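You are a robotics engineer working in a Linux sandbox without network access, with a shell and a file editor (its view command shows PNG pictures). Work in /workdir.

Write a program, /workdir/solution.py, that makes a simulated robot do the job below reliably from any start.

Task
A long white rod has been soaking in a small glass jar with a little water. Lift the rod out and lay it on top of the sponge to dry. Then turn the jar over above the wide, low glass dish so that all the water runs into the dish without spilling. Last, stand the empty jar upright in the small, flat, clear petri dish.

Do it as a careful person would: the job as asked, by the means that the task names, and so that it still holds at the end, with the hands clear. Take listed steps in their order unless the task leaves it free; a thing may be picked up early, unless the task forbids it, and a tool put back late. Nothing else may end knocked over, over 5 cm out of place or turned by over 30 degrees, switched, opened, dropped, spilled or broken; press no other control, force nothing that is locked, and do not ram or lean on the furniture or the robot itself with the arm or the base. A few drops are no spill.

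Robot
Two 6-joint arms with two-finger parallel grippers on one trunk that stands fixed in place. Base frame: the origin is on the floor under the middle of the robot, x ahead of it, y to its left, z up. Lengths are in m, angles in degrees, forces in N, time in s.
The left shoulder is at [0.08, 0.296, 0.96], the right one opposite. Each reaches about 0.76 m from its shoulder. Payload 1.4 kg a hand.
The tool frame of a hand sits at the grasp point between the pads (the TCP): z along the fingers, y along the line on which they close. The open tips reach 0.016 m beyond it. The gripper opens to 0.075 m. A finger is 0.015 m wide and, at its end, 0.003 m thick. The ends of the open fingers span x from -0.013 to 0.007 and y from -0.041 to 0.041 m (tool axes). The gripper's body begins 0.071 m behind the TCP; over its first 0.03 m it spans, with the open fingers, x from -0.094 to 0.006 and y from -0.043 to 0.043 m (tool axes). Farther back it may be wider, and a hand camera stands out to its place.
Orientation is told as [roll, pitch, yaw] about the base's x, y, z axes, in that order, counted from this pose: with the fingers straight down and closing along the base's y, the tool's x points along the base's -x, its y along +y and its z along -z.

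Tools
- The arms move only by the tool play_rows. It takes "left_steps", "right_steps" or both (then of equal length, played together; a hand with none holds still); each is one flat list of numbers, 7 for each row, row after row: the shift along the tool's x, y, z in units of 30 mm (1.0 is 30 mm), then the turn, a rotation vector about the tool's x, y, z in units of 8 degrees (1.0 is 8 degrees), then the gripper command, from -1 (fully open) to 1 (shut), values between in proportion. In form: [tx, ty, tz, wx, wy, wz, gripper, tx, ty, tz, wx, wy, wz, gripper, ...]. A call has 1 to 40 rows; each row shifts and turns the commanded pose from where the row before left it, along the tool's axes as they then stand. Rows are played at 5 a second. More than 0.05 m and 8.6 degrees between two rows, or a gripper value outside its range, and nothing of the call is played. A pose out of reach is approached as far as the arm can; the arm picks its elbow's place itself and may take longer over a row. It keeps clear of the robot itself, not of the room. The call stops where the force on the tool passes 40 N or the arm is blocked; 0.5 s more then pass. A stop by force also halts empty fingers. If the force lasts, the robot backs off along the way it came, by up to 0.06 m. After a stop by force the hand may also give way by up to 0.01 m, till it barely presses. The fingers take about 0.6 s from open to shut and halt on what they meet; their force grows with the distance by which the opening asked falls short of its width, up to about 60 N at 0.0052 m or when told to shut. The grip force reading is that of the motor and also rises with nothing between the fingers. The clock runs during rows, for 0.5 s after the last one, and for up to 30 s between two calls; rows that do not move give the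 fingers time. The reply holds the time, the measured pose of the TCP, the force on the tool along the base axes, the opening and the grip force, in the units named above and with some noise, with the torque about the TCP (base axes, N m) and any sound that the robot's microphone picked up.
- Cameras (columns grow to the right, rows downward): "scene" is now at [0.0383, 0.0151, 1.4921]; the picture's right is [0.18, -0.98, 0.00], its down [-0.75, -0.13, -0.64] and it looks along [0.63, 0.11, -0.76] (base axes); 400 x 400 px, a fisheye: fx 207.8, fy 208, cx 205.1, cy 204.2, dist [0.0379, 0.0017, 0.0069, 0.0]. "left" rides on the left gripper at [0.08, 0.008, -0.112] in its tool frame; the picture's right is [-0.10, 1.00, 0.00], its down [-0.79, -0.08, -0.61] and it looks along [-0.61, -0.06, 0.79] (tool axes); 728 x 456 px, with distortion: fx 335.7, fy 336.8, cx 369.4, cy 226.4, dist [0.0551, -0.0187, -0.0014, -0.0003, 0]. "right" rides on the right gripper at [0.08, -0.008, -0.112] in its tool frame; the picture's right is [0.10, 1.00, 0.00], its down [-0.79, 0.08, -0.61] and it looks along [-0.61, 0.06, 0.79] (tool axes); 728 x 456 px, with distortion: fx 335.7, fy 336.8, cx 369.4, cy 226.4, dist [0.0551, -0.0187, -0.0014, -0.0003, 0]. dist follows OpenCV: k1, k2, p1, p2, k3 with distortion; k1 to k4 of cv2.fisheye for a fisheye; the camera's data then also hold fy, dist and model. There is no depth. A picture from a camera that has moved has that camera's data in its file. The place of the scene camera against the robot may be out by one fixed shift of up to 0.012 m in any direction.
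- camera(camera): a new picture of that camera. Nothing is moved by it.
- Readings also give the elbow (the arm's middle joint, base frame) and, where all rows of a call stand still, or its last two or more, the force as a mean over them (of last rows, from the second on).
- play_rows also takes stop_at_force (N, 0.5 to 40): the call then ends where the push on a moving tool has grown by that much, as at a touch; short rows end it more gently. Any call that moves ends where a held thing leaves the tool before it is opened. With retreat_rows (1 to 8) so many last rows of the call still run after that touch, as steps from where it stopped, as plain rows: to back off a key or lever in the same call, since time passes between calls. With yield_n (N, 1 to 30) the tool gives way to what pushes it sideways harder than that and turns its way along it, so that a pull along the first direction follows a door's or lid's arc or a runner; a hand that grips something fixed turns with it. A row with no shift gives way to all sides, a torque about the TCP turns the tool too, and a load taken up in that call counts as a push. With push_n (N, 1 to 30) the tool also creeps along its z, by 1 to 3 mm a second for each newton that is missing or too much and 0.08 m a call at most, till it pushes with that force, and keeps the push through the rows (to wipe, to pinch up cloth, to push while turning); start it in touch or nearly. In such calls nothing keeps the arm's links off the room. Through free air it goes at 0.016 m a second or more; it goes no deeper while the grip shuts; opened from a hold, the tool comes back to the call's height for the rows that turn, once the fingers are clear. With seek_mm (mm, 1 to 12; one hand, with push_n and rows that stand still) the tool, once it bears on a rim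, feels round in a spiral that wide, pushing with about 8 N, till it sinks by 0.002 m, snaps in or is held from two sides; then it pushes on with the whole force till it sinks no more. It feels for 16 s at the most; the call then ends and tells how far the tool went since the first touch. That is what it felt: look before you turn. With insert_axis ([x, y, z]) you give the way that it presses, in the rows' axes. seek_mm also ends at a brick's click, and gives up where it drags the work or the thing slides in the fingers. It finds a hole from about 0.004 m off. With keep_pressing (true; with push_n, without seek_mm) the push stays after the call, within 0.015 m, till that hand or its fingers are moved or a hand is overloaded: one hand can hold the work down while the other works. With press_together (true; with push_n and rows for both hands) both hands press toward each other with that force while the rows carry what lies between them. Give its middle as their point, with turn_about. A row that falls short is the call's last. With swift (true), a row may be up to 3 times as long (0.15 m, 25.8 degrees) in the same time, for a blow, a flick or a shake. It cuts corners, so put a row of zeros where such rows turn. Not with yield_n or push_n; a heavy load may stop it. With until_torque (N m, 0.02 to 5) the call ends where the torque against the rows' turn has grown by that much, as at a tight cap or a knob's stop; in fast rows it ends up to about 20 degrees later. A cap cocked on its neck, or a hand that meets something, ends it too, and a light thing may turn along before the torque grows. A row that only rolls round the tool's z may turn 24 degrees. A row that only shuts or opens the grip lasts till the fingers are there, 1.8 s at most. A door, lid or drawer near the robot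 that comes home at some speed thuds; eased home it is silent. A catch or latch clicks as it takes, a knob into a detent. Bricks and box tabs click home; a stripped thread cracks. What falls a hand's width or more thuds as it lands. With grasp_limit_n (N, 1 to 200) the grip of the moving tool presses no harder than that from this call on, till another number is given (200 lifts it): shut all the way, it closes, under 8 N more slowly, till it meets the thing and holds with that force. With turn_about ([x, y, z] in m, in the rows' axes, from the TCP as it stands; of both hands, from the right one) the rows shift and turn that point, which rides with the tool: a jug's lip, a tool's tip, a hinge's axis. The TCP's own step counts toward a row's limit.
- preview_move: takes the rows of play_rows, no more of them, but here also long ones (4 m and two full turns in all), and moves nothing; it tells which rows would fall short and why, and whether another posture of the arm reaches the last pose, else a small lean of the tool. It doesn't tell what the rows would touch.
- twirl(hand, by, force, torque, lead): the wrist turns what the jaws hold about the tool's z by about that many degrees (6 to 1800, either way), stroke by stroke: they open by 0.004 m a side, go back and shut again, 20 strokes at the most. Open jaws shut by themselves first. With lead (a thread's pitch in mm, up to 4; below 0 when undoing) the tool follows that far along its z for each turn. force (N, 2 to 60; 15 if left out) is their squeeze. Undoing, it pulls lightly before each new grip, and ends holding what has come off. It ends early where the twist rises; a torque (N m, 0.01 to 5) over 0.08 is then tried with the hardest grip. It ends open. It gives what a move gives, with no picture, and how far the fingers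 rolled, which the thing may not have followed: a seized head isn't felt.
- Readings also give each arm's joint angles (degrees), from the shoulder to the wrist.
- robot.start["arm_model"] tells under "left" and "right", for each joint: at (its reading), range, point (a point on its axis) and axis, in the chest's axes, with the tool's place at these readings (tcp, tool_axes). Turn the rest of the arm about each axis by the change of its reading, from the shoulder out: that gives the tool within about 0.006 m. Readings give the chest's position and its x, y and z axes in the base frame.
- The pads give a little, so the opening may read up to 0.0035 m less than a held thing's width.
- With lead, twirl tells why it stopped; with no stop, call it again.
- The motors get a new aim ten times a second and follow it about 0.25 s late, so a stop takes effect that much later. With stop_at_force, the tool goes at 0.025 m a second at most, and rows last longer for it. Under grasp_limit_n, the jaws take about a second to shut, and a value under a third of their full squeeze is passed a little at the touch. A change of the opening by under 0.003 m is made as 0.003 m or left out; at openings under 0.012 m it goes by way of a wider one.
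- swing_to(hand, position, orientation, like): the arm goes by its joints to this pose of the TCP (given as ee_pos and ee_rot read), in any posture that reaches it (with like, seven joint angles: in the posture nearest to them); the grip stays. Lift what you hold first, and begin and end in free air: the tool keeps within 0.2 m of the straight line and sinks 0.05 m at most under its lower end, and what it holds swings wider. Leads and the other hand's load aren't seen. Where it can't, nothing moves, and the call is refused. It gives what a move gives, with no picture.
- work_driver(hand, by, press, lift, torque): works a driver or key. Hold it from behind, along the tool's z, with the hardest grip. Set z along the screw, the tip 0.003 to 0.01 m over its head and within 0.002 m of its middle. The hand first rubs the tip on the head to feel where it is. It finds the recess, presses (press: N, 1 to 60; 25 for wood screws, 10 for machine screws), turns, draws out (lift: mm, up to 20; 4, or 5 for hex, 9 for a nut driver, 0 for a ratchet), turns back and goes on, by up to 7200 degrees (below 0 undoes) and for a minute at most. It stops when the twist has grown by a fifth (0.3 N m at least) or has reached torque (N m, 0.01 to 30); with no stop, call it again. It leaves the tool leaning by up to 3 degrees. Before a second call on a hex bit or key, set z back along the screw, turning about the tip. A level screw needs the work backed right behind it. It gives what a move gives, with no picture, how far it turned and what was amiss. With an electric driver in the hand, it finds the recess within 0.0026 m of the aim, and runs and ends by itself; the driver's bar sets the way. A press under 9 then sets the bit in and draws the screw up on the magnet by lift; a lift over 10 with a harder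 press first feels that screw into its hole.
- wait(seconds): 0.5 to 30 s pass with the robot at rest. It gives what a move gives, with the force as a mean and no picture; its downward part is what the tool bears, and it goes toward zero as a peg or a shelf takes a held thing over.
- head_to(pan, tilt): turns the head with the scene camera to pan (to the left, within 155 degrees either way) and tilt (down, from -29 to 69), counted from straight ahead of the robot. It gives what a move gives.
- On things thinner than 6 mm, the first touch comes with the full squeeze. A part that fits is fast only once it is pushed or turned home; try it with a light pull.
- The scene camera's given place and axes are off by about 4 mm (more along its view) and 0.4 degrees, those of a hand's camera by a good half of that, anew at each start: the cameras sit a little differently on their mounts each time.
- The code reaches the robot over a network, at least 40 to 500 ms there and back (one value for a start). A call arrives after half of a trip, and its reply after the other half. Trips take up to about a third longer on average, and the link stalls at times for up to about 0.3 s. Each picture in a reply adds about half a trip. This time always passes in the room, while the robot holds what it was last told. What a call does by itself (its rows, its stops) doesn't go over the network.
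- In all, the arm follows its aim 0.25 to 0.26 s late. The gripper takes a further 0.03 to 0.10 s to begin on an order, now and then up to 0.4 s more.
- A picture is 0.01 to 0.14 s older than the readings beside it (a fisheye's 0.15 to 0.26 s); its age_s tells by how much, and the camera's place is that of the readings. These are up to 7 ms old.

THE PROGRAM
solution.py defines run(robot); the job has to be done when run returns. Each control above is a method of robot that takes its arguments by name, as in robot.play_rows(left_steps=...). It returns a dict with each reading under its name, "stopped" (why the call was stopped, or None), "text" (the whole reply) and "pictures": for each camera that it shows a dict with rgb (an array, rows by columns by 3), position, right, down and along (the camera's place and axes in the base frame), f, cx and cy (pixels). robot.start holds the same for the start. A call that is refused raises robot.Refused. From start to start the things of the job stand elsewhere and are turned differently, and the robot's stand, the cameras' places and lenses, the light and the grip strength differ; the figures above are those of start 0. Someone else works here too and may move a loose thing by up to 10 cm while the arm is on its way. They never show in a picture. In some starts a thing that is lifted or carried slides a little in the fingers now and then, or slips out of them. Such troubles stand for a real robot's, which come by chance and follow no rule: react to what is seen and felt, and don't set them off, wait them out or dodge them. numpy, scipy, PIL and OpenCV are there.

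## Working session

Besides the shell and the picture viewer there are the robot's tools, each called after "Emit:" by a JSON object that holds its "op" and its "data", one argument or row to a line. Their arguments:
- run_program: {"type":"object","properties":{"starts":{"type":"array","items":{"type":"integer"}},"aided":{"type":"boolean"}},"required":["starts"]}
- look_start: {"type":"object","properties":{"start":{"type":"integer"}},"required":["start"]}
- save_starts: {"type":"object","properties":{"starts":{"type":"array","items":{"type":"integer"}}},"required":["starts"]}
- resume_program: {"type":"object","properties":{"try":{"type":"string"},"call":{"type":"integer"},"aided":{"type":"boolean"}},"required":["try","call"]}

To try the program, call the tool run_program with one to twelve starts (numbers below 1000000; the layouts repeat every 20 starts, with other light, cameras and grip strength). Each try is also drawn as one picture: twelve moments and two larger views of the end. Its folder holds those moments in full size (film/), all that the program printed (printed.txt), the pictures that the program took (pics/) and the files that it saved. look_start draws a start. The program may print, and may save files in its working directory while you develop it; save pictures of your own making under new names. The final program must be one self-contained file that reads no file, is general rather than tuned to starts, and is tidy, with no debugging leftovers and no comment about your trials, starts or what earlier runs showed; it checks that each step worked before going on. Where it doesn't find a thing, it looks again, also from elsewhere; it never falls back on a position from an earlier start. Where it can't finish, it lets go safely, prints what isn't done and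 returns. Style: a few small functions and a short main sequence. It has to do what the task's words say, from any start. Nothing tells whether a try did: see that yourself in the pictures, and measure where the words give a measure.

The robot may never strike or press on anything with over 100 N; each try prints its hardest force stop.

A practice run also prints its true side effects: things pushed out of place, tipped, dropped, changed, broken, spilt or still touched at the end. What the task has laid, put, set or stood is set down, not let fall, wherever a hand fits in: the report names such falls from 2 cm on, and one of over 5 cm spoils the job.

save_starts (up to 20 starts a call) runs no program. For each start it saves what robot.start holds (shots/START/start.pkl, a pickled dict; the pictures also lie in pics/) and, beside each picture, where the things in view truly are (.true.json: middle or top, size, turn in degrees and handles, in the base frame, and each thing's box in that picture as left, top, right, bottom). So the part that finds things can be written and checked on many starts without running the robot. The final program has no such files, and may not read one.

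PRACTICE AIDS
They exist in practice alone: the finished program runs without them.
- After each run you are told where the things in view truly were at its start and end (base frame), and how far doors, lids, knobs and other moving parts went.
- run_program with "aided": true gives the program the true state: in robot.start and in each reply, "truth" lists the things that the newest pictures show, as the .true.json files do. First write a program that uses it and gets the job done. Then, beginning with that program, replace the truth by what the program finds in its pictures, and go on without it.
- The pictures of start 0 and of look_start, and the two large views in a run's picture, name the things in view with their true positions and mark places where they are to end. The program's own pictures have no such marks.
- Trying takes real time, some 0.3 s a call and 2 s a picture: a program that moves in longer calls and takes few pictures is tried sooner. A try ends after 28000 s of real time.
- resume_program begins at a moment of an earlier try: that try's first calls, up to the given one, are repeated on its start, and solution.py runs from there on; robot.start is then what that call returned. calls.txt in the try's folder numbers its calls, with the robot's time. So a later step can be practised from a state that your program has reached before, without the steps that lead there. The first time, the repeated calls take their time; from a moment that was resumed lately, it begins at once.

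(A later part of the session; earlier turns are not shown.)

```bash
cd /workdir/dev; cat p4_arm.py p5_job.py dbg.py
```

```text
# ---------------------------------------------------------------- the arm

class Trouble(Exception):
    """A step can't be done, or didn't work."""


def hand_balls(gap):
    """Balls (x, y, z, radius) in tool axes that cover the gripper and its camera."""
    balls = [(-0.044, 0, -0.125, 0.036), (-0.044, 0, -0.166, 0.038), (0.09, 0, -0.125, 0.02), (0.04, 0, -0.125, 0.012)]
    for side in (-1, 1):
        y = gap / 2
        balls += [(-0.002, side * (y + 0.002), 0.006, 0.01), (-0.008, side * (y + 0.004), -0.022, 0.017),
                  (-0.002, side * (y + 0.008), -0.056, 0.017), (-0.04, side * (y + 0.008), -0.06, 0.017),
                  (-0.015, side * 0.025, -0.087, 0.025), (-0.072, side * 0.025, -0.087, 0.025)]
    return np.array(balls)


def clearance(balls, posts):
    """Least gap between balls and the table or upright cylinders (x, y, radius, height)."""
    posts = np.array([*posts, (0, 0, 9, 0)])
    aside = np.linalg.norm(balls[:, None, :2] - posts[:, :2], axis=-1) - posts[:, 2]
    above = balls[:, None, 2] - TABLE - posts[:, 3]
    gaps = np.hypot(np.maximum(aside, 0), np.maximum(above, 0)) + np.minimum(np.maximum(aside, above), 0)
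    return (gaps - balls[:, 3:]).min()


def shifted(pose, shift):
    return pose[0] + shift, pose[1]


def line(start, end, count=5):
    """Poses along the straight way from one pose to another."""
    twist = Rotation.from_matrix(end[1] @ start[1].T).as_rotvec()
    return [(start[0] + t * (end[0] - start[0]), turn(t * twist) @ start[1]) for t in np.linspace(0, 1, count + 1)[1:]]


def sag(side, q):
    """How far each joint gives way under one newton of load."""
    pos = tool_pose(side, q)[0]
    levers = [((pos - point) * level(q[..., 0])).sum(-1) for point in arm_points(side, q)[:3]]
    return vec(0, *levers, 0, 0) / STIFFNESS


class Arm:
    """Moves one arm to true poses, allowing for its error and for its soft joints."""

    def __init__(self, robot, world, side):
        self.robot, self.world, self.side = robot, world, side
        self.note(robot.start)
        self.aim = self.goal = self.q
        self.trim, self.load, self.opening = np.zeros(6), 0.0, OPEN

    def note(self, reply):
        axes = Rotation.from_euler("xyz", reply[self.side + "_ee_rot"], degrees=True).as_matrix() @ FINGERS_DOWN
        self.q = joints(self.side, np.array(reply[self.side + "_ee_pos"]), axes)
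        self.gap = reply[self.side + "_finger_gap"]

    def pose(self):
        return tool_pose(self.side, self.q + self.world[self.side])

    def readings(self, pose):
        """What the joints read when the tool truly is at that pose."""
        return joints(self.side, *pose) - self.world[self.side]

    def toward(self, point):
        return bearing(point[:2] - ARM_BASE[self.side][:2])

    def slack(self, *poses):
        """How far the joints stay from their ends in these poses."""
        q = np.array([self.readings(pose) for pose in poses])
        q = np.vstack([q, q + self.world[self.side] * [0, 0, 0, 1, 1, 1]])
        return min((q - JOINT_LOW).min(), (JOINT_HIGH - q).min())

    def balls(self, pose, gap):
        """Balls that cover hand, wrist and forearm in this pose."""
        hand = hand_balls(gap)
        hand[:, :3] = pose[0] + hand[:, :3] @ pose[1].T
        _, elbow, hinge, _ = arm_points(self.side, joints(self.side, *pose))
        return np.vstack([hand, np.c_[np.linspace(hinge, (hinge + elbow) / 2, 3), [0.045] * 3]])

    def play(self, path, load=None, **options):
        """Follow a path of joint readings, one a row, while the load changes to a new value."""
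        loads = np.linspace(self.load, self.load if load is None else load, len(path))
        path, loads = np.vstack([path] + [path[-1]] * 4), np.r_[loads, [loads[-1]] * 4]
        lead = np.clip(2 * (path - np.vstack([self.q, self.q, path[:-2]])), -FRICTION, FRICTION)
        aims = np.clip(path + lead + self.trim - loads[:, None] * sag(self.side, path), JOINT_LOW - 4 * DEG, JOINT_HIGH + DEG)
        pos, axes = tool_pose(self.side, np.vstack([self.aim, aims]))
        shifts = np.einsum("nji,nj->ni", axes[:-1], np.diff(pos, axis=0)) / 0.03
        turns = Rotation.from_matrix(axes[:-1].transpose(0, 2, 1) @ axes[1:]).as_rotvec(degrees=True) / 8
        rows = np.c_[shifts, turns, [1 - 2 * self.opening / OPEN] * len(path)]
        for part in np.array_split(np.arange(len(rows)), -(-len(rows) // 40)):
            reply = self.robot.play_rows(**{self.side + "_steps": rows[part].ravel().tolist()}, **options)
            self.note(reply)
            self.aim, self.goal, self.load = aims[part[-1]], path[part[-1]], loads[part[-1]]
            stop = reply["stopped"] or ("out of reach" if "out of reach" in reply["text"] else "")
            if self.load and "blocked" in stop and "row %d " % len(part) in stop:
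                self.renew_aim()  # a far arm's sag under the load counts as a block
            elif stop:
                self.goal, self.trim = np.clip(self.q, JOINT_LOW, JOINT_HIGH), np.zeros(6)
                self.aim = self.goal - self.load * sag(self.side, self.goal)
                self.renew_aim()
                raise Trouble("the %s arm fell short (%s)" % (self.side, stop))

    def renew_aim(self):
        """After a stop the commanded pose isn't known; set it anew."""
        pos, axes = tool_pose(self.side, self.aim)
        angles = Rotation.from_matrix(axes @ FINGERS_DOWN).as_euler("xyz", degrees=True)
        self.note(self.robot.swing_to(hand=self.side, position=pos.tolist(), orientation=angles.tolist()))

    def move(self, *poses, speed=0.15, spin=30 * DEG):
        """Go through poses, easing in and out; between two of them the joints move evenly."""
        knots = np.vstack([self.goal, np.clip([self.readings(pose) for pose in poses], JOINT_LOW, JOINT_HIGH)])
        fine = np.vstack([np.linspace(a, b, 10, endpoint=False) for a, b in zip(knots, knots[1:])] + [knots[-1]])
        pos, axes = tool_pose(self.side, fine)
        angles = Rotation.from_matrix(axes[:-1].transpose(0, 2, 1) @ axes[1:]).magnitude()
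        times = np.r_[0, np.cumsum(np.maximum(np.linalg.norm(np.diff(pos, axis=0), axis=1) / speed, angles / spin) + 1e-6)]
        steps = np.r_[0.3, 0.7, np.ones(int(times[-1] * 5)), 0.7, 0.3]
        ticks = np.cumsum(steps) / steps.sum() * times[-1]
        self.play(np.array([np.interp(ticks, times, column) for column in fine.T]).T)

    def settle(self, within=0.0015):
        """Correct the aim until the tool is where it was last sent."""
        for _ in range(4):
            pos, axes = tool_pose(self.side, np.array([self.goal, self.q]))
            twist = Rotation.from_matrix(axes[0].T @ axes[1]).magnitude()
            if np.linalg.norm((pos[0] - pos[1]) * [1, 1, 0.5]) < within and twist < max(1.2 * DEG, 8 * within):
                break
            self.trim = np.clip(self.trim + 0.5 * (self.goal - self.q), -2 * DEG, 2 * DEG)
            self.play([self.goal])

    def reach(self, *poses, within=0.0015, **pace):
        self.move(*poses, **pace)
        self.settle(within)

    def bear(self, load):
        """Take up or give off a load without moving; it also bends the links a little."""
        bend = 0.25 * (load - self.load) * sag(self.side, self.q)
        self.world[self.side] += bend
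        self.world.loosen(self.side, 0.5 * bend)
        self.play(np.linspace(self.goal, self.goal - bend, 6), load)

    def grip(self, opening, **options):
        self.opening = opening
        self.play([self.goal], **options)

    def view(self):
        self.world.loosen(self.side, 0.25 * DEG)
        return View(self.side, self.robot.camera(camera=self.side)["pictures"][self.side], self.q)


# ---------------------------------------------------------------- looking

def head_view(robot):
    return View("scene", robot.camera(camera="scene")["pictures"]["scene"])


def posts(world, *names):
    sizes = {"jar": (JAR_R, JAR_H), "dish": (DISH_R, DISH_H), "petri": (PETRI_R, PETRI_H),
             "sponge": (0.052, SPONGE_H + 2 * ROD_R)}
    return [(*world[name][:2], *sizes[name]) for name in names if name in world.known]


def first(candidates, what):
    for candidate in candidates:
        return candidate
    raise Trouble("no way to " + what)


def lookout(arm, xy, back, height):
    """A pose from which the hand's camera sees a place below the fingers."""
    azimuth = arm.toward(xy)
    poses = ((at(xy, height) - (back + more) * level(azimuth), facing(azimuth, (52 - 90 * more) * DEG))
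             for more in np.arange(0, 0.2, 0.02))
    return first((pose for pose in poses if arm.slack(pose) > 3 * DEG), "look there")


def look(arm, *names):
    """Take a picture with the hand's camera; it and the names of the things found in it."""
    view = arm.view()
    world = arm.world
    seen = [name for name in names if world.locate(view, name, name not in world.known)]
    return view, seen


def survey(robot, arm, world):
    robot.head_to(pan=0, tilt=45)
    head = head_view(robot)
    for name in ("sponge", "jar", "dish"):
        world.locate(head, name, True)
    pos, _ = arm.pose()
    arm.move((pos + [-0.03, 0, 0.12], facing(0, 75 * DEG)), lookout(arm, world["jar"], 0.27, 0.24))
    look(arm, "sponge", "jar", "dish", "petri")
    arm.move(lookout(arm, world["jar"] + [-0.04, -0.14], 0.2, 0.24))
    look(arm, "sponge", "jar", "dish", "petri")
    return head


def find_lean(world, views):
    guesses = np.tile(world["rod in jar"], (180, 1))
    guesses[:, 2] = np.linspace(-np.pi, np.pi, 180)
    score = sum(view.match(leaning_outline, np.c_[np.tile(world[view.name], (180, 1)), guesses], 2.0) for view in views)
    world.set("rod in jar", guesses[score.argmax()], np.diag([0, 0, 0.08, 0.02]) ** 2)
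    world.known.add("rod in jar")


# ---------------------------------------------------------------- the rod

ROD_GRIP = 0.028


def rod_grasp(arm):
    top, up = leaning_rod(arm.world["rod in jar"])
    ahead = level(arm.toward(top))
    fingers = unit(ahead - (ahead @ up) * up)
    return top - ROD_GRIP * up, np.c_[-up, np.cross(up, fingers), fingers]


def pick_rod(robot, arm, world):
    arm.move(lookout(arm, world["jar"], 0.17, 0.2))
    view, seen = look(arm, "sponge", "jar", "dish", "petri")
    head = head_view(robot)
    world.locate(head, "jar")
    find_lean(world, [view, head])
    world.locate(view, "rod in jar")
    grasp = rod_grasp(arm)
    arm.reach(shifted(grasp, -0.06 * grasp[1][:, 2]), within=0.003)
    look(arm, "jar", "rod in jar")
    grasp = rod_grasp(arm)
    arm.reach(*line(arm.pose(), grasp, 3), speed=0.06)
    look(arm, "rod in jar")
    arm.grip(0.022)
    arm.grip(0.0)
    print("rod gap", arm.gap)
    length = 2 * ROD_HALF - ROD_GRIP
    pos, axes = arm.pose()
    tip = at(world["jar"], JAR_H + 0.025)
    ends = (facing(arm.toward(tip), pitch * DEG) for pitch in (0, -5, -10, -15, -20))
    end = first((a for a in ends if arm.slack((tip - length * a[:, 0], a)) > 3 * DEG), "lift the rod")
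    arm.move(*[(p - length * a[:, 0], a) for p, a in line((pos + length * axes[:, 0], axes), (tip, end))], speed=0.08)
    print("rod gap", arm.gap)
    arm.view()
    return np.array([length - ROD_HALF, 0, 0])


def lay_plan(arm, world, centre):
    spot = at(world["sponge"], SPONGE_H + ROD_R)
    plans = []
    for swing, pitch, side in itertools.product(np.arange(-60, 61, 10) * DEG, np.arange(45, 81, 5) * DEG, (1, -1)):
        axes = facing(arm.toward(spot) + swing, pitch, side * np.pi / 2)
        pose = spot - axes @ centre, axes
        if arm.slack(pose, shifted(pose, 0.1 * UP)) < 2 * DEG:
            continue
        rod = np.c_[spot + np.linspace(-1, 1, 9)[:, None] * ROD_HALF * axes[:, 0], [ROD_R] * 9]
        room = min(clearance(arm.balls(pose, 0.03) + [0, 0, 0.02, 0], posts(world, "jar", "dish")),
                   clearance(rod, posts(world, "jar", "dish") + [(*world["petri"], PETRI_R, JAR_H)]))
        plans.append((min(room, 0.03) * 100 + pitch - 0.5 * abs(swing) + 0.2 * side + 0.3 * abs(np.cos(bearing(axes[:, 0]) - world["sponge"][2])), pose, room, swing, pitch, side))
    best = max(plans, key=lambda plan: plan[0])
    print("lay", best[2], np.degrees(best[3:5]), best[5], np.degrees(joints(arm.side, *best[1])))
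    return best[1]


def lay_rod(robot, arm, world, centre):
    pose = lay_plan(arm, world, centre)
    q = joints(arm.side, *pose)
    high = tool_pose(arm.side, np.r_[arm.q[:4] + world[arm.side][:4], 0, q[5]])
    hover = shifted(pose, 0.1 * UP)
    arm.move(high)
    arm.view()
    world.locate(head_view(robot), "sponge")
    arm.move(hover)
    look(arm, "sponge", "jar", "petri")
    world.locate(head_view(robot), "sponge")
    pose = at(world["sponge"], SPONGE_H + ROD_R) - pose[1] @ centre, pose[1]
    arm.reach(shifted(pose, 0.025 * UP), speed=0.08)
    look(arm, "sponge", "petri")
    world.locate(head_view(robot), "sponge")
    pose = at(world["sponge"], SPONGE_H + ROD_R) - pose[1] @ centre, pose[1]
    arm.reach(shifted(pose, 0.006 * UP), speed=0.03)
    arm.reach(shifted(pose, -0.001 * UP), speed=0.02)
    arm.view()
    arm.grip(0.014)
    arm.grip(0.03)
    arm.view()
    arm.move(shifted(pose, -0.04 * pose[1][:, 2]), hover, speed=0.08)
    arm.grip(0.075)
    arm.view()


# ---------------------------------------------------------------- the jar

def jar_grasp(arm, world):
    plans = []
    for swing, pitch, height in itertools.product(np.arange(-25, 26, 5) * DEG, np.arange(20, 41, 2) * DEG, (0.065, 0.07, 0.075, 0.08, 0.085)):
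        axes = facing(arm.toward(world["jar"]) + swing, pitch)
        pose = at(world["jar"], height) + 0.004 * axes[:, 2], axes
        if arm.slack(pose, shifted(pose, 0.03 * UP)) < 3 * DEG:
            continue
        room = clearance(arm.balls(pose, 0.075), posts(world, "sponge", "dish", "petri"))
        plans.append((min(room, 0.012) * 300 - abs(swing) - 2 * abs(pitch - 33 * DEG) - 30 * height, pose, room, swing, pitch, height))
    best = max(plans, key=lambda plan: plan[0])
    print("jar grasp", best[2], np.degrees(best[3:5]), best[5])
    return best[1]


def pick_jar(robot, arm, world):
    arm.move(lookout(arm, world["jar"], 0.17, 0.2))
    look(arm, "sponge", "jar", "dish", "petri")
    grasp = jar_grasp(arm, world)
    offset = grasp[0] - at(world["jar"])
    for back in (0.09, 0.05):
        arm.reach((at(world["jar"]) + offset - back * grasp[1][:, 2], grasp[1]), speed=0.1, within=0.003)
        look(arm, "jar")
    grasp = at(world["jar"]) + offset, grasp[1]
    arm.reach(shifted(grasp, -0.045 * grasp[1][:, 2]))
    arm.reach(*line(arm.pose(), grasp, 3), speed=0.04)
    look(arm, "jar")
    pos, axes = arm.pose()
    arm.grip(0.0)
    print("jar gap", arm.gap)
    arm.view()
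    arm.bear(2.3)
    arm.reach(shifted(grasp, 0.03 * UP), speed=0.06, within=0.004)
    print("jar gap", arm.gap, np.degrees(arm.trim))
    arm.view()
    return axes.T @ (at(world["jar"]) - pos), axes.T @ UP


def jar_balls(pose, held):
    foot, up = pose[0] + pose[1] @ held[0], pose[1] @ held[1]
    side = unit(np.cross(up, pose[1][:, 1]))
    ring = JAR_R * level(np.arange(12) * np.pi / 6)[:, :2] @ [side, np.cross(up, side)]
    return np.c_[np.vstack([foot + ring, foot + JAR_H * up + ring]), np.zeros(24)]


POUR = np.array([(0, 30, 0, 40), (25, 25, 0, 40), (50, 20, 0, 45), (72, 15, 0, 30), (87, 15, 0, 30), (101, 15, 0, 33), (111, 13, 0, 45),
                 (111, -2, 0, 45), (118, -15, -20, 40), (129, -27, -32, 40)]) * [DEG, DEG, DEG, 0.001]


def pour_pose(arm, held, roll, pitch, swing, room, short):
    world, sign = arm.world, 1 if arm.side == "left" else -1
    azimuth = arm.toward(world["dish"])
    aim = at(world["dish"], 0.2) - short * level(azimuth) + 0.015 * sign * level(azimuth + np.pi / 2)
    axes = facing(azimuth + sign * swing, pitch, sign * roll)
    up = axes @ held[1]
    pose = aim - axes @ held[0] - JAR_H * up - JAR_R * np.sin(roll) * unit(up * up[2] - UP), axes
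    for _ in range(3):
        balls = np.vstack([arm.balls(pose, 2 * JAR_R), jar_balls(pose, held)])
        pose = shifted(pose, (room - clearance(balls, [(*world["dish"], DISH_R + 0.01, DISH_H)] + posts(world, "sponge"))) * UP)
    return pose


def pour_path(arm, held):
    def nearest(stage, shorts):
        poses = (pour_pose(arm, held, *stage, short) for short in shorts)
        return next((pose for pose in poses if arm.slack(pose) > 1 * DEG), None)
    for short in np.arange(0, 0.051, 0.01):
        main = [nearest(stage, [short]) for stage in POUR[3:8]]
        if all(main):
            path = [nearest(stage, np.arange(short, 0.2, 0.01)) for stage in POUR[:3]] + main
            path += [nearest(stage, np.arange(short, 0.051, 0.01)) for stage in POUR[8:]]
            for p in path:
                if p: print("pour", short, p[0], round(np.degrees(np.arccos((p[1] @ held[1])[2]))), np.degrees(arm.readings(p)).round())
            return [pose for pose in path if pose]
    raise Trouble("the dish is out of reach")


def pour(robot, arm, world, held):
    path = pour_path(arm, held)
    pos, axes = arm.pose()
    azimuth = bearing(axes[:, 2])
    highs = ((pos + (path[0][0][2] - pos[2]) * UP - back * level(azimuth), facing(azimuth, POUR[0, 1])) for back in np.arange(0, 0.2, 0.01))
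    high = first((pose for pose in highs if arm.slack(pose) > 2 * DEG), "lift the jar")
    arm.move(high, speed=0.1)
    look(arm, "dish")
    world.locate(head_view(robot), "dish")
    path = pour_path(arm, held)
    arm.move(path[0], speed=0.1)
    arm.reach(*path[1:3], spin=20 * DEG, within=0.006)
    arm.view()
    arm.move(*path[3:7], spin=10.5 * DEG)
    arm.view()
    head_view(robot)
    robot.wait(seconds=1)
    arm.view()
    arm.move(*path[7:], spin=20 * DEG)
    arm.view()
    head_view(robot)
    robot.wait(seconds=2)
    arm.view()
    arm.move(*path[-2::-1], high)
    print("jar gap", arm.gap)
    arm.view()


def stand_jar(robot, arm, world, held):
    pitch0 = np.arcsin(-held[1][2])
    azimuth = arm.toward(world["petri"])
    axes = facing(azimuth, pitch0)
    arm.move((at(world["petri"], 0.2) - 0.14 * level(azimuth) + 0.1 * level(azimuth + np.pi / 2), facing(azimuth, 55 * DEG)))
    look(arm, "petri", "sponge")
    arm.move((at(world["petri"], 0.15) - 0.1 * level(azimuth) + 0.085 * level(azimuth + np.pi / 2), facing(azimuth, 45 * DEG)))
    look(arm, "petri")
    pose = at(world["petri"], 0.002) - axes @ held[0], axes
    arm.reach(shifted(pose, 0.05 * UP), speed=0.1, within=0.003)
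    arm.view()
    arm.reach(shifted(pose, 0.024 * UP), speed=0.05)
    arm.view()
    for h in np.arange(0.02, -0.02, -0.004):
        arm.move(shifted(pose, h * UP), speed=0.02)
        print("down", round(h, 3), ((arm.pose()[0] - pose[0]) * 1000).round(1), np.degrees(arm.q - arm.goal).round(1))
        if arm.pose()[0][2] - pose[0][2] - h > 0.007:
            break
    arm.view()
    arm.goal = arm.readings((np.r_[pose[0][:2], arm.pose()[0][2]], axes))
    arm.trim *= 0
    arm.bear(0)
    print("unloaded", ((arm.pose()[0] - pose[0]) * 1000).round(1), np.degrees(arm.q - arm.goal).round(1))
    arm.grip(0.075)
    print("open", ((arm.pose()[0] - pose[0]) * 1000).round(1), np.degrees(arm.q - arm.goal).round(1))
    arm.view()
    arm.move(*line(arm.pose(), shifted(arm.pose(), -0.09 * axes[:, 2]), 3), speed=0.06)
    arm.move(lookout(arm, world["petri"], 0.2, 0.22))
    look(arm, "petri", "sponge")
    head_view(robot)


def run(robot):
    world = World()
    arm = Arm(robot, world, "right")
    survey(robot, arm, world)
    centre = pick_rod(robot, arm, world)
    lay_rod(robot, arm, world, centre)
    held = pick_jar(robot, arm, world)
    pour(robot, arm, world, held)
    stand_jar(robot, arm, world, held)


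# ======================= practice logging (not part of the final program)
import pickle as _pickle, traceback as _tb, sys as _sys
_run = run
_LOG = []
np.set_printoptions(precision=3, suppress=True, linewidth=170)
_NM = {'sponge': 'sponge', 'jar': 'rod jar', 'rod in jar': 'rod jar', 'dish': 'crystallising dish', 'petri': 'petri dish'}
class _Spy:
    def __init__(s, robot):
        s.r = robot; s.start = robot.start; s.Refused = robot.Refused; s.T = {}; s.n = 0; s.pics = 0; s.clock = 0; s.note(robot.start)
    def note(s, r):
        s.clock = r.get('clock', s.clock)
        for t in r.get('truth', []):
            old = s.T.get(t['name'])
            if old and (np.abs(np.subtract(old['centre'], t['centre'])).max() > 0.0015 or abs(old.get('tilt', 0) - t.get('tilt', 0)) > 1):
                print('    ~ call', s.n, s.clock, t['name'][-8:], t['centre'], 'tilt', t.get('tilt'), 'yaw', t.get('yaw'))
            elif old: continue
            s.T[t['name']] = t
        for l in r['text'].split('\n'):
            if not l.startswith(('clock', 'left_', 'right_', 'chest', 'head pan', 'right joints allow', 'left joints allow', 'taken')): print('    !', s.n, l[:200])
    def __getattr__(s, name):
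        def call(**k):
            r = getattr(s.r, name)(**k); s.n += 1; s.note(r)
            f = _sys._getframe(1); st = []
            while f and f.f_code.co_name != 'run': st.append(f.f_code.co_name); f = f.f_back
            _LOG.append(dict(n=s.n, name=name, args=k, reply=r, stack=st, mean=_W[0].mean.copy() if _W else None, cov=_W[0].cov.copy() if _W else None))
            return r
        return call
_W = []; _S = []
_init = World.__init__
def _i(self): _init(self); _W[:] = [self]
World.__init__ = _i
_locate = World.locate
def _l(self, view, name, *a, **k):
    ok = _locate(self, view, name, *a, **k)
    t = _S[0].T.get(_NM.get(name)) if _S else None
    print('  loc', _S[0].n if _S else '', view.name, name, 'OK' if ok else '--', np.round(getattr(self, 'last', 0), 2), self[name], ((self[name][:2] - t['centre'][:2]) * 1000).round() if t else '')
    return ok
World.locate = _l
_settle = Arm.settle
def _s(self, within=0.0015):
    n = _S[0].n; m0 = np.degrees(self.goal - self.q); _settle(self, within)
    pos = tool_pose(self.side, np.array([self.goal, self.q]))[0]
    print('  settle', n, _S[0].n - n, 'first', m0.round(1), 'left', ((pos[1] - pos[0]) * 1000).round(1), 'trim', np.degrees(self.trim).round(1))
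Arm.settle = _s
def run(robot):
    spy = _Spy(robot); _S[:] = [spy]
    try: _run(spy)
    except Exception: _tb.print_exc(file=_sys.stdout)
    _pickle.dump((robot.start, _LOG), open('log.pkl', 'wb'))
    print('.' * 1500 if _QUIET else '')
_QUIET = True
```

```bash
cd /workdir; ls runs | tail -5; ls runs/025_start5 runs/025_start5/pics | head -80; grep -v '^\.\.\.' runs/025_start5/printed.txt | cut -c1-170 | head -170; cat dev/mont.py dev/lay.py
```

```text
021_start5
022_start5
023_start5
024_start5
025_start5
runs/025_start5:
calls.txt
film
film.png
log.pkl
pics
printed.txt
solution.py

runs/025_start5/pics:
000_left.json
000_left.png
000_right.json
000_right.png
000_scene.json
000_scene.png
002_scene.json
002_scene.png
005_right.json
005_right.png
007_right.json
007_right.png
010_right.json
010_right.png
011_scene.json
011_scene.png
013_right.json
013_right.png
016_right.json
016_right.png
021_right.json
021_right.png
024_right.json
024_right.png
025_scene.json
025_scene.png
027_right.json
027_right.png
028_scene.json
028_scene.png
032_right.json
032_right.png
033_scene.json
033_scene.png
037_right.json
037_right.png
040_right.json
040_right.png
044_right.json
044_right.png
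047_right.json
047_right.png
050_right.json
050_right.png
052_right.json
052_right.png
059_right.json
059_right.png
061_right.json
061_right.png
065_right.json
065_right.png
068_right.json
068_right.png
069_scene.json
069_scene.png
076_right.json
076_right.png
080_right.json
080_right.png
081_scene.json
081_scene.png
083_right.json
083_right.png
086_right.json
086_right.png
087_scene.json
087_scene.png
089_right.json
089_right.png
  loc 2 scene sponge OK [-1.    0.96] [ 0.514 -0.08   0.459] [-1.  4.]
  loc 2 scene jar OK [-1.    0.91] [ 0.634 -0.011] [-2.  3.]
  loc 2 scene dish OK [-1.    0.97] [0.602 0.2  ] [-0.  5.]
  loc 4 right sponge OK [0.73 0.73] [ 0.513 -0.08   0.451] [-2.  4.]
  loc 4 right jar OK [0.8  0.83] [ 0.632 -0.008] [-4.  6.]
  loc 4 right dish OK [0.92 0.94] [0.6   0.203] [-2.  8.]
  loc 4 right petri OK [-1.   0.8] [ 0.626 -0.153] [-6.  7.]
  loc 6 right sponge OK [0.83 0.82] [ 0.509 -0.078  0.443] [-6.  6.]
  loc 6 right jar OK [0.82 0.83] [ 0.631 -0.008] [-5.  6.]
  loc 6 right dish OK [0.96 0.96] [0.598 0.203] [-4.  8.]
  loc 6 right petri OK [0.83 0.82] [ 0.625 -0.154] [-7.  6.]
  loc 8 right sponge -- [0.28 0.28] [ 0.509 -0.078  0.442] [-6.  6.]
  loc 8 right jar OK [0.85 0.86] [ 0.63  -0.009] [-6.  5.]
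  loc 8 right dish OK [0.85 0.85] [0.595 0.2  ] [-7.  5.]
  loc 8 right petri OK [0.49 0.5 ] [ 0.623 -0.156] [-9.  4.]
  loc 9 scene jar OK [0.89 0.9 ] [ 0.628 -0.01 ] [-8.  4.]
  loc 9 right rod in jar OK [1. 1.] [ 0.628 -0.01  -0.767  0.463] [-8.  4.]
  settle 10 0 first [-0.1  0.2 -0.   0.   0.1  0.3] left [-0.4 -0.1  2.1] trim [0. 0. 0. 0. 0. 0.]
  loc 11 right jar -- [0.14 0.36] [ 0.628 -0.01 ] [-8.  4.]
  loc 11 right rod in jar OK [0.85 0.85] [ 0.627 -0.01  -0.776  0.461] [-9.  4.]
  settle 12 0 first [ 0.1  0.2  0.1 -0.3 -0.1  0. ] left [-0.1 -1.1  1.6] trim [0. 0. 0. 0. 0. 0.]
  loc 13 right rod in jar OK [0.84 0.89] [ 0.628 -0.01  -0.778  0.461] [-8.  4.]
rod gap 0.0066
    ~ call 16 35.5 ring rod [0.637, -0.019, 1.106] tilt 1 yaw -41.0
rod gap 0.0066
lay 0.03200000000000003 [-20.  75.] 1 [13.588 31.825 80.179 53.112 -1.877 97.023]
    ~ call 18 41.1 ring rod [0.578, 0.095, 1.247] tilt 96 yaw 43.0
  loc 20 scene sponge OK [0.96 0.96] [ 0.506 -0.079  0.442] [-9.  5.]
    ~ call 21 46.2 ring rod [0.514, -0.07, 1.025] tilt 91 yaw -174.0
  loc 22 right sponge -- [0.41 0.39] [ 0.506 -0.079  0.442] [-9.  5.]
  loc 22 right jar -- [0.   0.28] [ 0.628 -0.01 ] [-8.  4.]
  loc 22 right petri OK [0.81 0.84] [ 0.622 -0.156] [-10.   4.]
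  loc 23 scene sponge OK [0.96 0.96] [ 0.506 -0.079  0.443] [-9.  5.]
    ~ call 24 50.9 ring rod [0.512, -0.071, 0.944] tilt 91 yaw -173.0
  settle 24 1 first [-0.1 -0.2  0.  -0.3 -0.1 -0.2] left [ 0.5  1.2 -1.2] trim [-0.1 -0.1  0.  -0.1 -0.1 -0.1]
  loc 26 right sponge -- [0.52 0.48] [ 0.506 -0.079  0.443] [-9.  5.]
  loc 26 right petri OK [0.76 0.67] [ 0.622 -0.156] [-10.   4.]
  loc 27 scene sponge OK [0.84 0.85] [ 0.505 -0.079  0.443] [-10.   5.]
    ~ call 28 56.5 ring rod [0.513, -0.072, 0.926] tilt 90 yaw -173.0
  settle 28 0 first [-0.  -0.1  0.4 -0.4  0.1 -0.2] left [ 0.5 -0.   1.4] trim [-0.1 -0.1  0.  -0.1 -0.1 -0.1]
    ~ call 29 58.9 ring rod [0.513, -0.072, 0.918] tilt 90 yaw -173.0
  settle 29 0 first [ 0.1  0.3 -0.3  0.4 -0.   0.2] left [ 0.6 -0.7  1.1] trim [-0.1 -0.1  0.  -0.1 -0.1 -0.1]
    ~ call 31 60.6 ring rod [0.513, -0.072, 0.916] tilt 89 yaw -172.0
  loc 38 right sponge -- [0.31 0.31] [ 0.505 -0.079  0.443] [-10.   5.]
  loc 38 right jar OK [0.89 0.89] [ 0.627 -0.01 ] [-9.  4.]
  loc 38 right dish OK [0.86 0.86] [0.594 0.201] [-8.  6.]
  loc 38 right petri OK [0.49 0.5 ] [ 0.621 -0.156] [-11.   4.]
jar grasp 0.013833300891363306 [ 0. 40.] 0.065
  settle 39 0 first [ 0.1  0.1 -0.2  0.5  0.1 -0.1] left [ 0.8 -0.4  0.6] trim [-0.1 -0.1  0.  -0.1 -0.1 -0.1]
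  loc 40 right jar OK [0.9 0.9] [ 0.626 -0.01 ] [-10.   4.]
  settle 41 0 first [ 0.1  0.3 -0.   0.3  0.1  0. ] left [ 1.  -0.5  3.9] trim [-0.1 -0.1  0.  -0.1 -0.1 -0.1]
  loc 42 right jar OK [0.93 0.93] [ 0.625 -0.01 ] [-11.   4.]
  settle 43 1 first [ 0.2  0.2  0.2 -0.1  0.   0. ] left [1.1 0.1 1.9] trim [ 0.   0.   0.1 -0.2 -0.  -0.1]
  settle 45 1 first [ 0.  -0.3  1.1 -0.5 -0.   0.1] left [ 0.4 -0.2 -0.6] trim [ 0.  -0.1  0.6 -0.4 -0.1 -0. ]
  loc 47 right jar OK [0.71 0.82] [ 0.632 -0.007] [-4.  7.]
jar gap 0.0626
    ~ call 50 96.5 rod jar [0.639, -0.013, 0.937] tilt 1 yaw -45.0
    ~ call 51 98.9 rod jar [0.637, -0.014, 0.966] tilt 0 yaw -45.0
  settle 51 0 first [ 0.1 -0.   0.6 -0.4  0.1  0. ] left [ 0.4 -0.9  2.3] trim [ 0.  -0.1  0.6 -0.4 -0.1 -0. ]
jar gap 0.0626 [ 0.017 -0.149  0.646 -0.413 -0.062 -0.044]
pour 0.03 [0.532 0.123 1.077] 9 [43. 46. 36. 33. -0. -1.]
pour 0.03 [0.565 0.122 1.08 ] 25 [ 42.  47.  38.  25.   0. -26.]
pour 0.03 [0.604 0.136 1.08 ] 47 [ 42.  56.  28.  20.   0. -51.]
pour 0.03 [0.63  0.156 1.052] 67 [ 43.  59.  36.   4.  -0. -72.]
pour 0.03 [0.627 0.158 1.042] 78 [ 43.  56.  47.  -3.  -1. -87.]
pour 0.03 [0.623 0.161 1.046] 89 [  43.   54.   51.   -6.   -1. -101.]
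pour 0.03 [0.618 0.163 1.065] 97 [  44.   52.   54.   -9.   -1. -111.]
pour 0.03 [0.611 0.162 1.087] 107 [  44.   52.   65.  -34.   -2. -111.]
pour 0.03 [0.602 0.169 1.106] 121 [  39.   57.   64.  -53.   22. -111.]
pour 0.03 [0.592 0.168 1.135] 136 [  38.   69.   46.  -64.   32. -109.]
    ~ call 53 102.3 rod jar [0.635, -0.013, 1.073] tilt 11 yaw -46.0
  loc 54 right dish -- [0.23 0.27] [0.592 0.2  ] [-10.   5.]
  loc 55 scene dish OK [0.97 0.97] [0.592 0.2  ] [-10.   5.]
pour 0.03 [0.532 0.124 1.077] 9 [43. 46. 36. 33. -0. -1.]
pour 0.03 [0.565 0.122 1.08 ] 25 [ 42.  47.  38.  25.   0. -26.]
pour 0.03 [0.604 0.136 1.08 ] 47 [ 42.  56.  28.  20.   0. -51.]
pour 0.03 [0.63  0.157 1.052] 67 [ 43.  59.  36.   4.  -0. -72.]
pour 0.03 [0.627 0.158 1.042] 78 [ 43.  56.  47.  -3.  -1. -87.]
pour 0.03 [0.622 0.161 1.046] 89 [  43.   54.   51.   -6.   -1. -101.]
pour 0.03 [0.618 0.163 1.065] 97 [  44.   52.   54.   -9.   -1. -111.]
pour 0.03 [0.611 0.162 1.087] 107 [  44.   52.   65.  -34.   -2. -111.]
pour 0.03 [0.602 0.169 1.106] 121 [  39.   57.   64.  -53.   22. -111.]
pour 0.03 [0.592 0.168 1.135] 136 [  38.   69.   46.  -64.   32. -109.]
    ~ call 56 107.3 rod jar [0.543, 0.119, 1.056] tilt 11 yaw -29.0
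    ~ call 57 111.9 rod jar [0.619, 0.132, 1.055] tilt 46 yaw 2.0
    ~ call 58 114.0 rod jar [0.614, 0.126, 1.044] tilt 44 yaw 4.0
    ! 58 stops so far: 1
    ! 58 stopped in row 5 (right hand): the arm was blocked; the commanded pose is now the measured one
    ~ call 59 114.8 rod jar [0.62, 0.13, 1.046] tilt 46 yaw 4.0
    ! 59 stops so far: 1
    ~ call 60 116.4 rod jar [0.62, 0.129, 1.07] tilt 47 yaw 2.0
    ! 60 stops so far: 1
  settle 57 3 first [-0.1 -1.2  0.6 -0.4 -0.3 -1. ] left [ 0.3 -0.1  3.6] trim [-0.1 -1.2  0.5 -0.7 -0.2 -0.6]
    ~ call 62 125.0 rod jar [0.64, 0.153, 1.055] tilt 94 yaw 93.0
    ! 62 stops so far: 2
    ! 62 stopped in row 37 (right hand): the arm was blocked; the commanded pose is now the measured one
    ~ call 63 125.8 rod jar [0.642, 0.154, 1.064] tilt 96 yaw 95.0
    ! 63 stops so far: 2
    ! 66 stops so far: 2
    ~ call 68 132.8 rod jar [0.606, 0.164, 1.157] tilt 138 yaw 172.0
    ! 68 stops so far: 2
    ! 71 stops so far: 2
    ~ call 73 140.6 rod jar [0.623, 0.13, 1.08] tilt 50 yaw 4.0
    ! 73 stops so far: 2
    ~ call 74 145.1 rod jar [0.636, -0.015, 1.079] tilt 14 yaw -45.0
    ! 74 stops so far: 2
jar gap 0.0623
    ~ call 76 148.7 rod jar [0.464, -0.102, 1.076] tilt 11 yaw -57.0
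    ! 76 stops so far: 2
  loc 77 right petri OK [0.75 0.73] [ 0.62  -0.156] [-12.   4.]
  loc 77 right sponge -- [0.27 0.27] [ 0.503 -0.08   0.443] [-12.   4.]
    ~ call 78 152.1 rod jar [0.509, -0.102, 1.024] tilt 1 yaw -57.0
    ! 78 stops so far: 2
  loc 79 right petri OK [0.71 0.52] [ 0.619 -0.156] [-13.   4.]
    ~ call 80 156.1 rod jar [0.625, -0.161, 1.002] tilt 5 yaw -57.0
    ! 80 stops so far: 2
    ~ call 81 157.7 rod jar [0.625, -0.161, 0.997] tilt 4 yaw -57.0
    ! 81 stops so far: 2
    ~ call 82 159.3 rod jar [0.624, -0.161, 0.995] tilt 3 yaw -57.0
    ! 82 stops so far: 2
  settle 80 2 first [-0.   1.7 -1.1  1.6  0.3  0.5] left [-0.2 -0.6  5.2] trim [-0.1  0.1 -0.2  0.5  0.1 -0.2]
    ~ call 84 162.0 rod jar [0.625, -0.161, 0.969] tilt 3 yaw -57.0
    ! 84 stops so far: 2
    ~ call 85 163.6 rod jar [0.624, -0.161, 0.964] tilt 3 yaw -57.0
    ! 85 stops so far: 2
  settle 84 1 first [ 0.1  0.4  0.1  0.2 -0.   0.2] left [ 0.1 -0.2  0.3] trim [-0.1  0.3 -0.2  0.6  0.1 -0.1]
    ! 87 stops so far: 2
down 0.02 [ 0.6  0.2 23. ] [ 0.  -0.1 -0.3  0.2 -0.  -0.1]
    ~ call 88 168.1 rod jar [0.626, -0.16, 0.961] tilt 3 yaw -57.0
    ! 88 stops so far: 2
down 0.016 [ 1.6 -0.1 20.6] [-0.  -0.2 -0.4  0.   0.  -0.2]
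    ~ call 89 170.2 rod jar [0.625, -0.161, 0.955] tilt 3 yaw -57.0
    ! 89 stops so far: 2
down 0.012 [ 0.5  0.1 15.4] [ 0.  -0.2 -0.3  0.2 -0.  -0.2]
    ! 90 stops so far: 2
down 0.008 [ 1.7  0.2 13.6] [-0.  -0.2 -0.5  0.   0.  -0.1]
    ~ call 91 174.6 rod jar [0.625, -0.161, 0.948] tilt 3 yaw -57.0
    ! 91 stops so far: 2
down 0.004 [1.1 0.1 8.1] [-0.  -0.3 -0.1 -0.2  0.  -0.1]
    ~ call 92 176.8 rod jar [0.627, -0.16, 0.943] tilt 3 yaw -57.0
    ! 92 stops so far: 2
down 0.0 [2.1 0.5 3.4] [ 0.   0.1 -0.6  0.  -0.  -0.1]
    ~ call 93 179.0 rod jar [0.628, -0.16, 0.941] tilt 4 yaw -57.0
    ~ call 93 179.0 tri dish [0.635, -0.159, 0.887] tilt 0 yaw -132.0
    ! 93 stops so far: 2
down -0.004 [3.7 0.9 1. ] [-0.  -0.1 -0.3 -0.8  0.  -0.1]
    ! 94 stops so far: 2
down -0.008 [4.  1.3 0.9] [ 0.1 -0.2 -0.9 -0.2 -0.1 -0.1]
    ~ call 96 183.9 rod jar [0.626, -0.161, 0.94] tilt 3 yaw -57.0
    ! 96 stops so far: 2
unloaded [3.3 1.4 4.8] [ 0.  -0.1  0.1 -1.2  0.1 -0. ]
    ~ call 97 185.6 rod jar [0.627, -0.16, 0.939] tilt 0 yaw -57.0
    ! 97 stops so far: 2
open [ 0.6 -0.   2.3] [ 0.  -0.1  0.1 -0.3 -0.2  0.1]
    ! 99 stops so far: 2
    ! 100 stops so far: 2
  loc 101 right petri OK [0.73 0.67] [ 0.619 -0.157] [-16.   2.]
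  loc 101 right sponge OK [0.76 0.76] [ 0.503 -0.08   0.442] [-12.   4.]
import sys,numpy as np,glob
from PIL import Image,ImageDraw
def mont(ims,out,cols=2,labels=None):
    h=max(i.shape[0] for i in ims);w=max(i.shape[1] for i in ims)
    rows=-(-len(ims)//cols);M=np.zeros((rows*h,cols*w,3),np.uint8)
    for k,i in enumerate(ims):
        if i.ndim==2:i=np.dstack([i]*3)
        M[k//cols*h:k//cols*h+i.shape[0],k%cols*w:k%cols*w+i.shape[1]]=i[...,:3]
    I=Image.fromarray(M);d=ImageDraw.Draw(I)
    if labels:
        for k,l in enumerate(labels): d.text((k%cols*w+3,k//cols*h+3),l,fill=(255,0,0))
    I.save(out)
if __name__=='__main__':
    fs=sys.argv[3:]
    ims=[np.array(Image.open(f).convert('RGB')) for f in fs]
    ims=[i[::-1,::-1] if i.shape[1]==728 else i for i in ims]
    mont(ims,sys.argv[1],int(sys.argv[2]),[f.split('/')[-1] for f in fs])
import json,glob,numpy as np
def layout(s):
    T={}
    for f in glob.glob('../shots/%d/pics/*.true.json'%s):
        d=json.load(open(f)); d=d if isinstance(d,list) else d.get('things',d)
        for t in d: T[t['name']]=t
    return T
if __name__=='__main__':
  R=np.array([.06,-.3]);L=np.array([.06,.3])
  for s in range(20):
    T=layout(s);c={k:np.array(T[n]['centre'][:2]) for k,n in dict(j='rod jar',d='crystallising dish',p='petri dish',s='sponge').items() if n in T}
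    n=np.linalg.norm
    u=(c['j']-R)/n(c['j']-R);v=np.array([-u[1],u[0]]);d=c['s']-c['j']
    print(s,' '.join('%s(%.2f,%.2f) R%.3f L%.3f'%(k,*c[k],n(c[k]-R),n(c[k]-L)) for k in 'jdp'),'| sp rel jar %.3f %.3f'%(d@u,d@v),'| jd %.3f jp %.3f sp %.3f sd %.3f'%(n(c['j']-c['d']),n(c['j']-c['p']),n(c['s']-c['p']),n(c['s']-c['d'])))
```

```bash
cd /workdir; P=runs/025_start5/pics; ls $P | grep png | tr '\n' ' '; python dev/mont.py /tmp/m1.png 2 $P/061_right.png $P/065_right.png $P/076_right.png $P/080_right.png $P/083_right.png $P/086_right.png $P/089_right.png $P/092_right.png 2>&1 | tail -1; cd dev; python lay.py
```

```text
000_left.png 000_right.png 000_scene.png 002_scene.png 005_right.png 007_right.png 010_right.png 011_scene.png 013_right.png 016_right.png 021_right.png 024_right.png 025_scene.png 027_right.png 028_scene.png 032_right.png 033_scene.png 037_right.png 040_right.png 044_right.png 047_right.png 050_right.png 052_right.png 059_right.png 061_right.png 065_right.png 068_right.png 069_scene.png 076_right.png 080_right.png 081_scene.png 083_right.png 086_right.png 087_scene.png 089_right.png 093_right.png 096_right.png 098_right.png 103_right.png 106_right.png 117_right.png 120_right.png 124_right.png 125_scene.png FileNotFoundError: [Errno 2] No such file or directory: 'runs/025_start5/pics/092_right.png'
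0 j(0.60,-0.05) R0.596 L0.644 d(0.51,0.14) R0.629 L0.472 p(0.62,-0.19) R0.568 L0.744 | sp rel jar -0.127 -0.015 | jd 0.215 jp 0.144 sp 0.147 sd 0.260
1 j(0.64,-0.01) R0.643 L0.656 d(0.59,0.18) R0.718 L0.542 p(0.65,-0.17) R0.605 L0.759 | sp rel jar -0.099 0.076 | jd 0.204 jp 0.162 sp 0.231 sd 0.191
2 j(0.64,-0.01) R0.643 L0.656 d(0.58,0.16) R0.694 L0.542 p(0.73,-0.11) R0.695 L0.783 | sp rel jar -0.106 -0.095 | jd 0.178 jp 0.132 sp 0.150 sd 0.302
3 j(0.67,0.02) R0.691 L0.673 d(0.66,0.22) R0.794 L0.603 p(0.63,-0.18) R0.580 L0.740 | sp rel jar -0.110 -0.020 | jd 0.202 jp 0.202 sp 0.135 sd 0.281
4 j(0.64,-0.01) R0.643 L0.656 d(0.60,0.18) R0.723 L0.548 p(0.55,-0.18) R0.508 L0.686 | sp rel jar -0.114 0.073 | jd 0.203 jp 0.183 sp 0.185 sd 0.207
5 j(0.64,-0.01) R0.643 L0.656 d(0.60,0.20) R0.734 L0.552 p(0.63,-0.16) R0.589 L0.734 | sp rel jar -0.140 -0.009 | jd 0.212 jp 0.146 sp 0.140 sd 0.292
6 j(0.64,-0.09) R0.615 L0.693 d(0.56,0.11) R0.648 L0.537 p(0.55,-0.26) R0.491 L0.742 | sp rel jar -0.121 0.056 | jd 0.208 jp 0.194 sp 0.189 sd 0.193
7 j(0.64,-0.01) R0.643 L0.656 d(0.56,0.18) R0.695 L0.516 p(0.67,-0.17) R0.627 L0.774 | sp rel jar -0.142 -0.052 | jd 0.208 jp 0.163 sp 0.150 sd 0.305
8 j(0.67,-0.05) R0.661 L0.705 d(0.63,0.12) R0.711 L0.596 p(0.63,-0.25) R0.576 L0.793 | sp rel jar -0.107 -0.009 | jd 0.179 jp 0.202 sp 0.160 sd 0.229
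9 j(0.64,-0.01) R0.643 L0.656 d(0.56,0.18) R0.695 L0.516 p(0.55,-0.19) R0.504 L0.694 | sp rel jar -0.126 0.054 | jd 0.208 jp 0.195 sp 0.176 sd 0.212
10 j(0.64,-0.01) R0.643 L0.656 d(0.60,0.18) R0.730 L0.557 p(0.57,-0.09) R0.549 L0.636 | sp rel jar -0.117 0.117 | jd 0.201 jp 0.100 sp 0.152 sd 0.193
11 j(0.64,-0.01) R0.643 L0.656 d(0.59,0.17) R0.713 L0.546 p(0.59,-0.23) R0.533 L0.752 | sp rel jar -0.132 0.079 | jd 0.194 jp 0.226 sp 0.256 sd 0.208
12 j(0.64,-0.01) R0.643 L0.656 d(0.56,0.18) R0.695 L0.516 p(0.59,-0.24) R0.535 L0.754 | sp rel jar -0.134 0.003 | jd 0.208 jp 0.227 sp 0.182 sd 0.255
13 j(0.60,-0.05) R0.596 L0.644 d(0.50,0.16) R0.637 L0.461 p(0.60,-0.20) R0.555 L0.736 | sp rel jar -0.129 0.024 | jd 0.233 jp 0.146 sp 0.173 sd 0.244
14 j(0.64,-0.01) R0.643 L0.656 d(0.59,0.18) R0.721 L0.545 p(0.56,-0.17) R0.512 L0.683 | sp rel jar -0.103 0.096 | jd 0.204 jp 0.176 sp 0.203 sd 0.184
15 j(0.60,0.02) R0.629 L0.609 d(0.56,0.20) R0.709 L0.512 p(0.53,-0.11) R0.508 L0.625 | sp rel jar -0.100 0.122 | jd 0.183 jp 0.149 sp 0.202 sd 0.166
16 j(0.64,-0.09) R0.615 L0.693 d(0.59,0.09) R0.652 L0.568 p(0.55,-0.30) R0.492 L0.773 | sp rel jar -0.118 0.014 | jd 0.178 jp 0.227 sp 0.186 sd 0.210
17 j(0.64,0.06) R0.678 L0.625 d(0.56,0.25) R0.745 L0.504 p(0.57,-0.16) R0.532 L0.692 | sp rel jar -0.120 -0.002 | jd 0.208 jp 0.230 sp 0.161 sd 0.260
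18 j(0.64,-0.01) R0.643 L0.656 d(0.59,0.19) R0.725 L0.546 p(0.56,-0.17) R0.517 L0.688 | sp rel jar -0.096 0.080 | jd 0.208 jp 0.174 sp 0.192 sd 0.193
19 j(0.60,-0.05) R0.596 L0.644 d(0.55,0.12) R0.648 L0.523 p(0.53,-0.19) R0.487 L0.682 | sp rel jar -0.131 0.069 | jd 0.178 jp 0.156 sp 0.169 sd 0.192
```

```bash
cd /workdir; P=runs/025_start5/pics; python dev/mont.py /tmp/m1.png 2 $P/065_right.png $P/076_right.png $P/080_right.png $P/083_right.png $P/086_right.png $P/089_right.png $P/093_right.png $P/103_right.png; python dev/mont.py /tmp/m2.png 3 $P/081_scene.png $P/087_scene.png $P/125_scene.png
```

```text
(no output)
```

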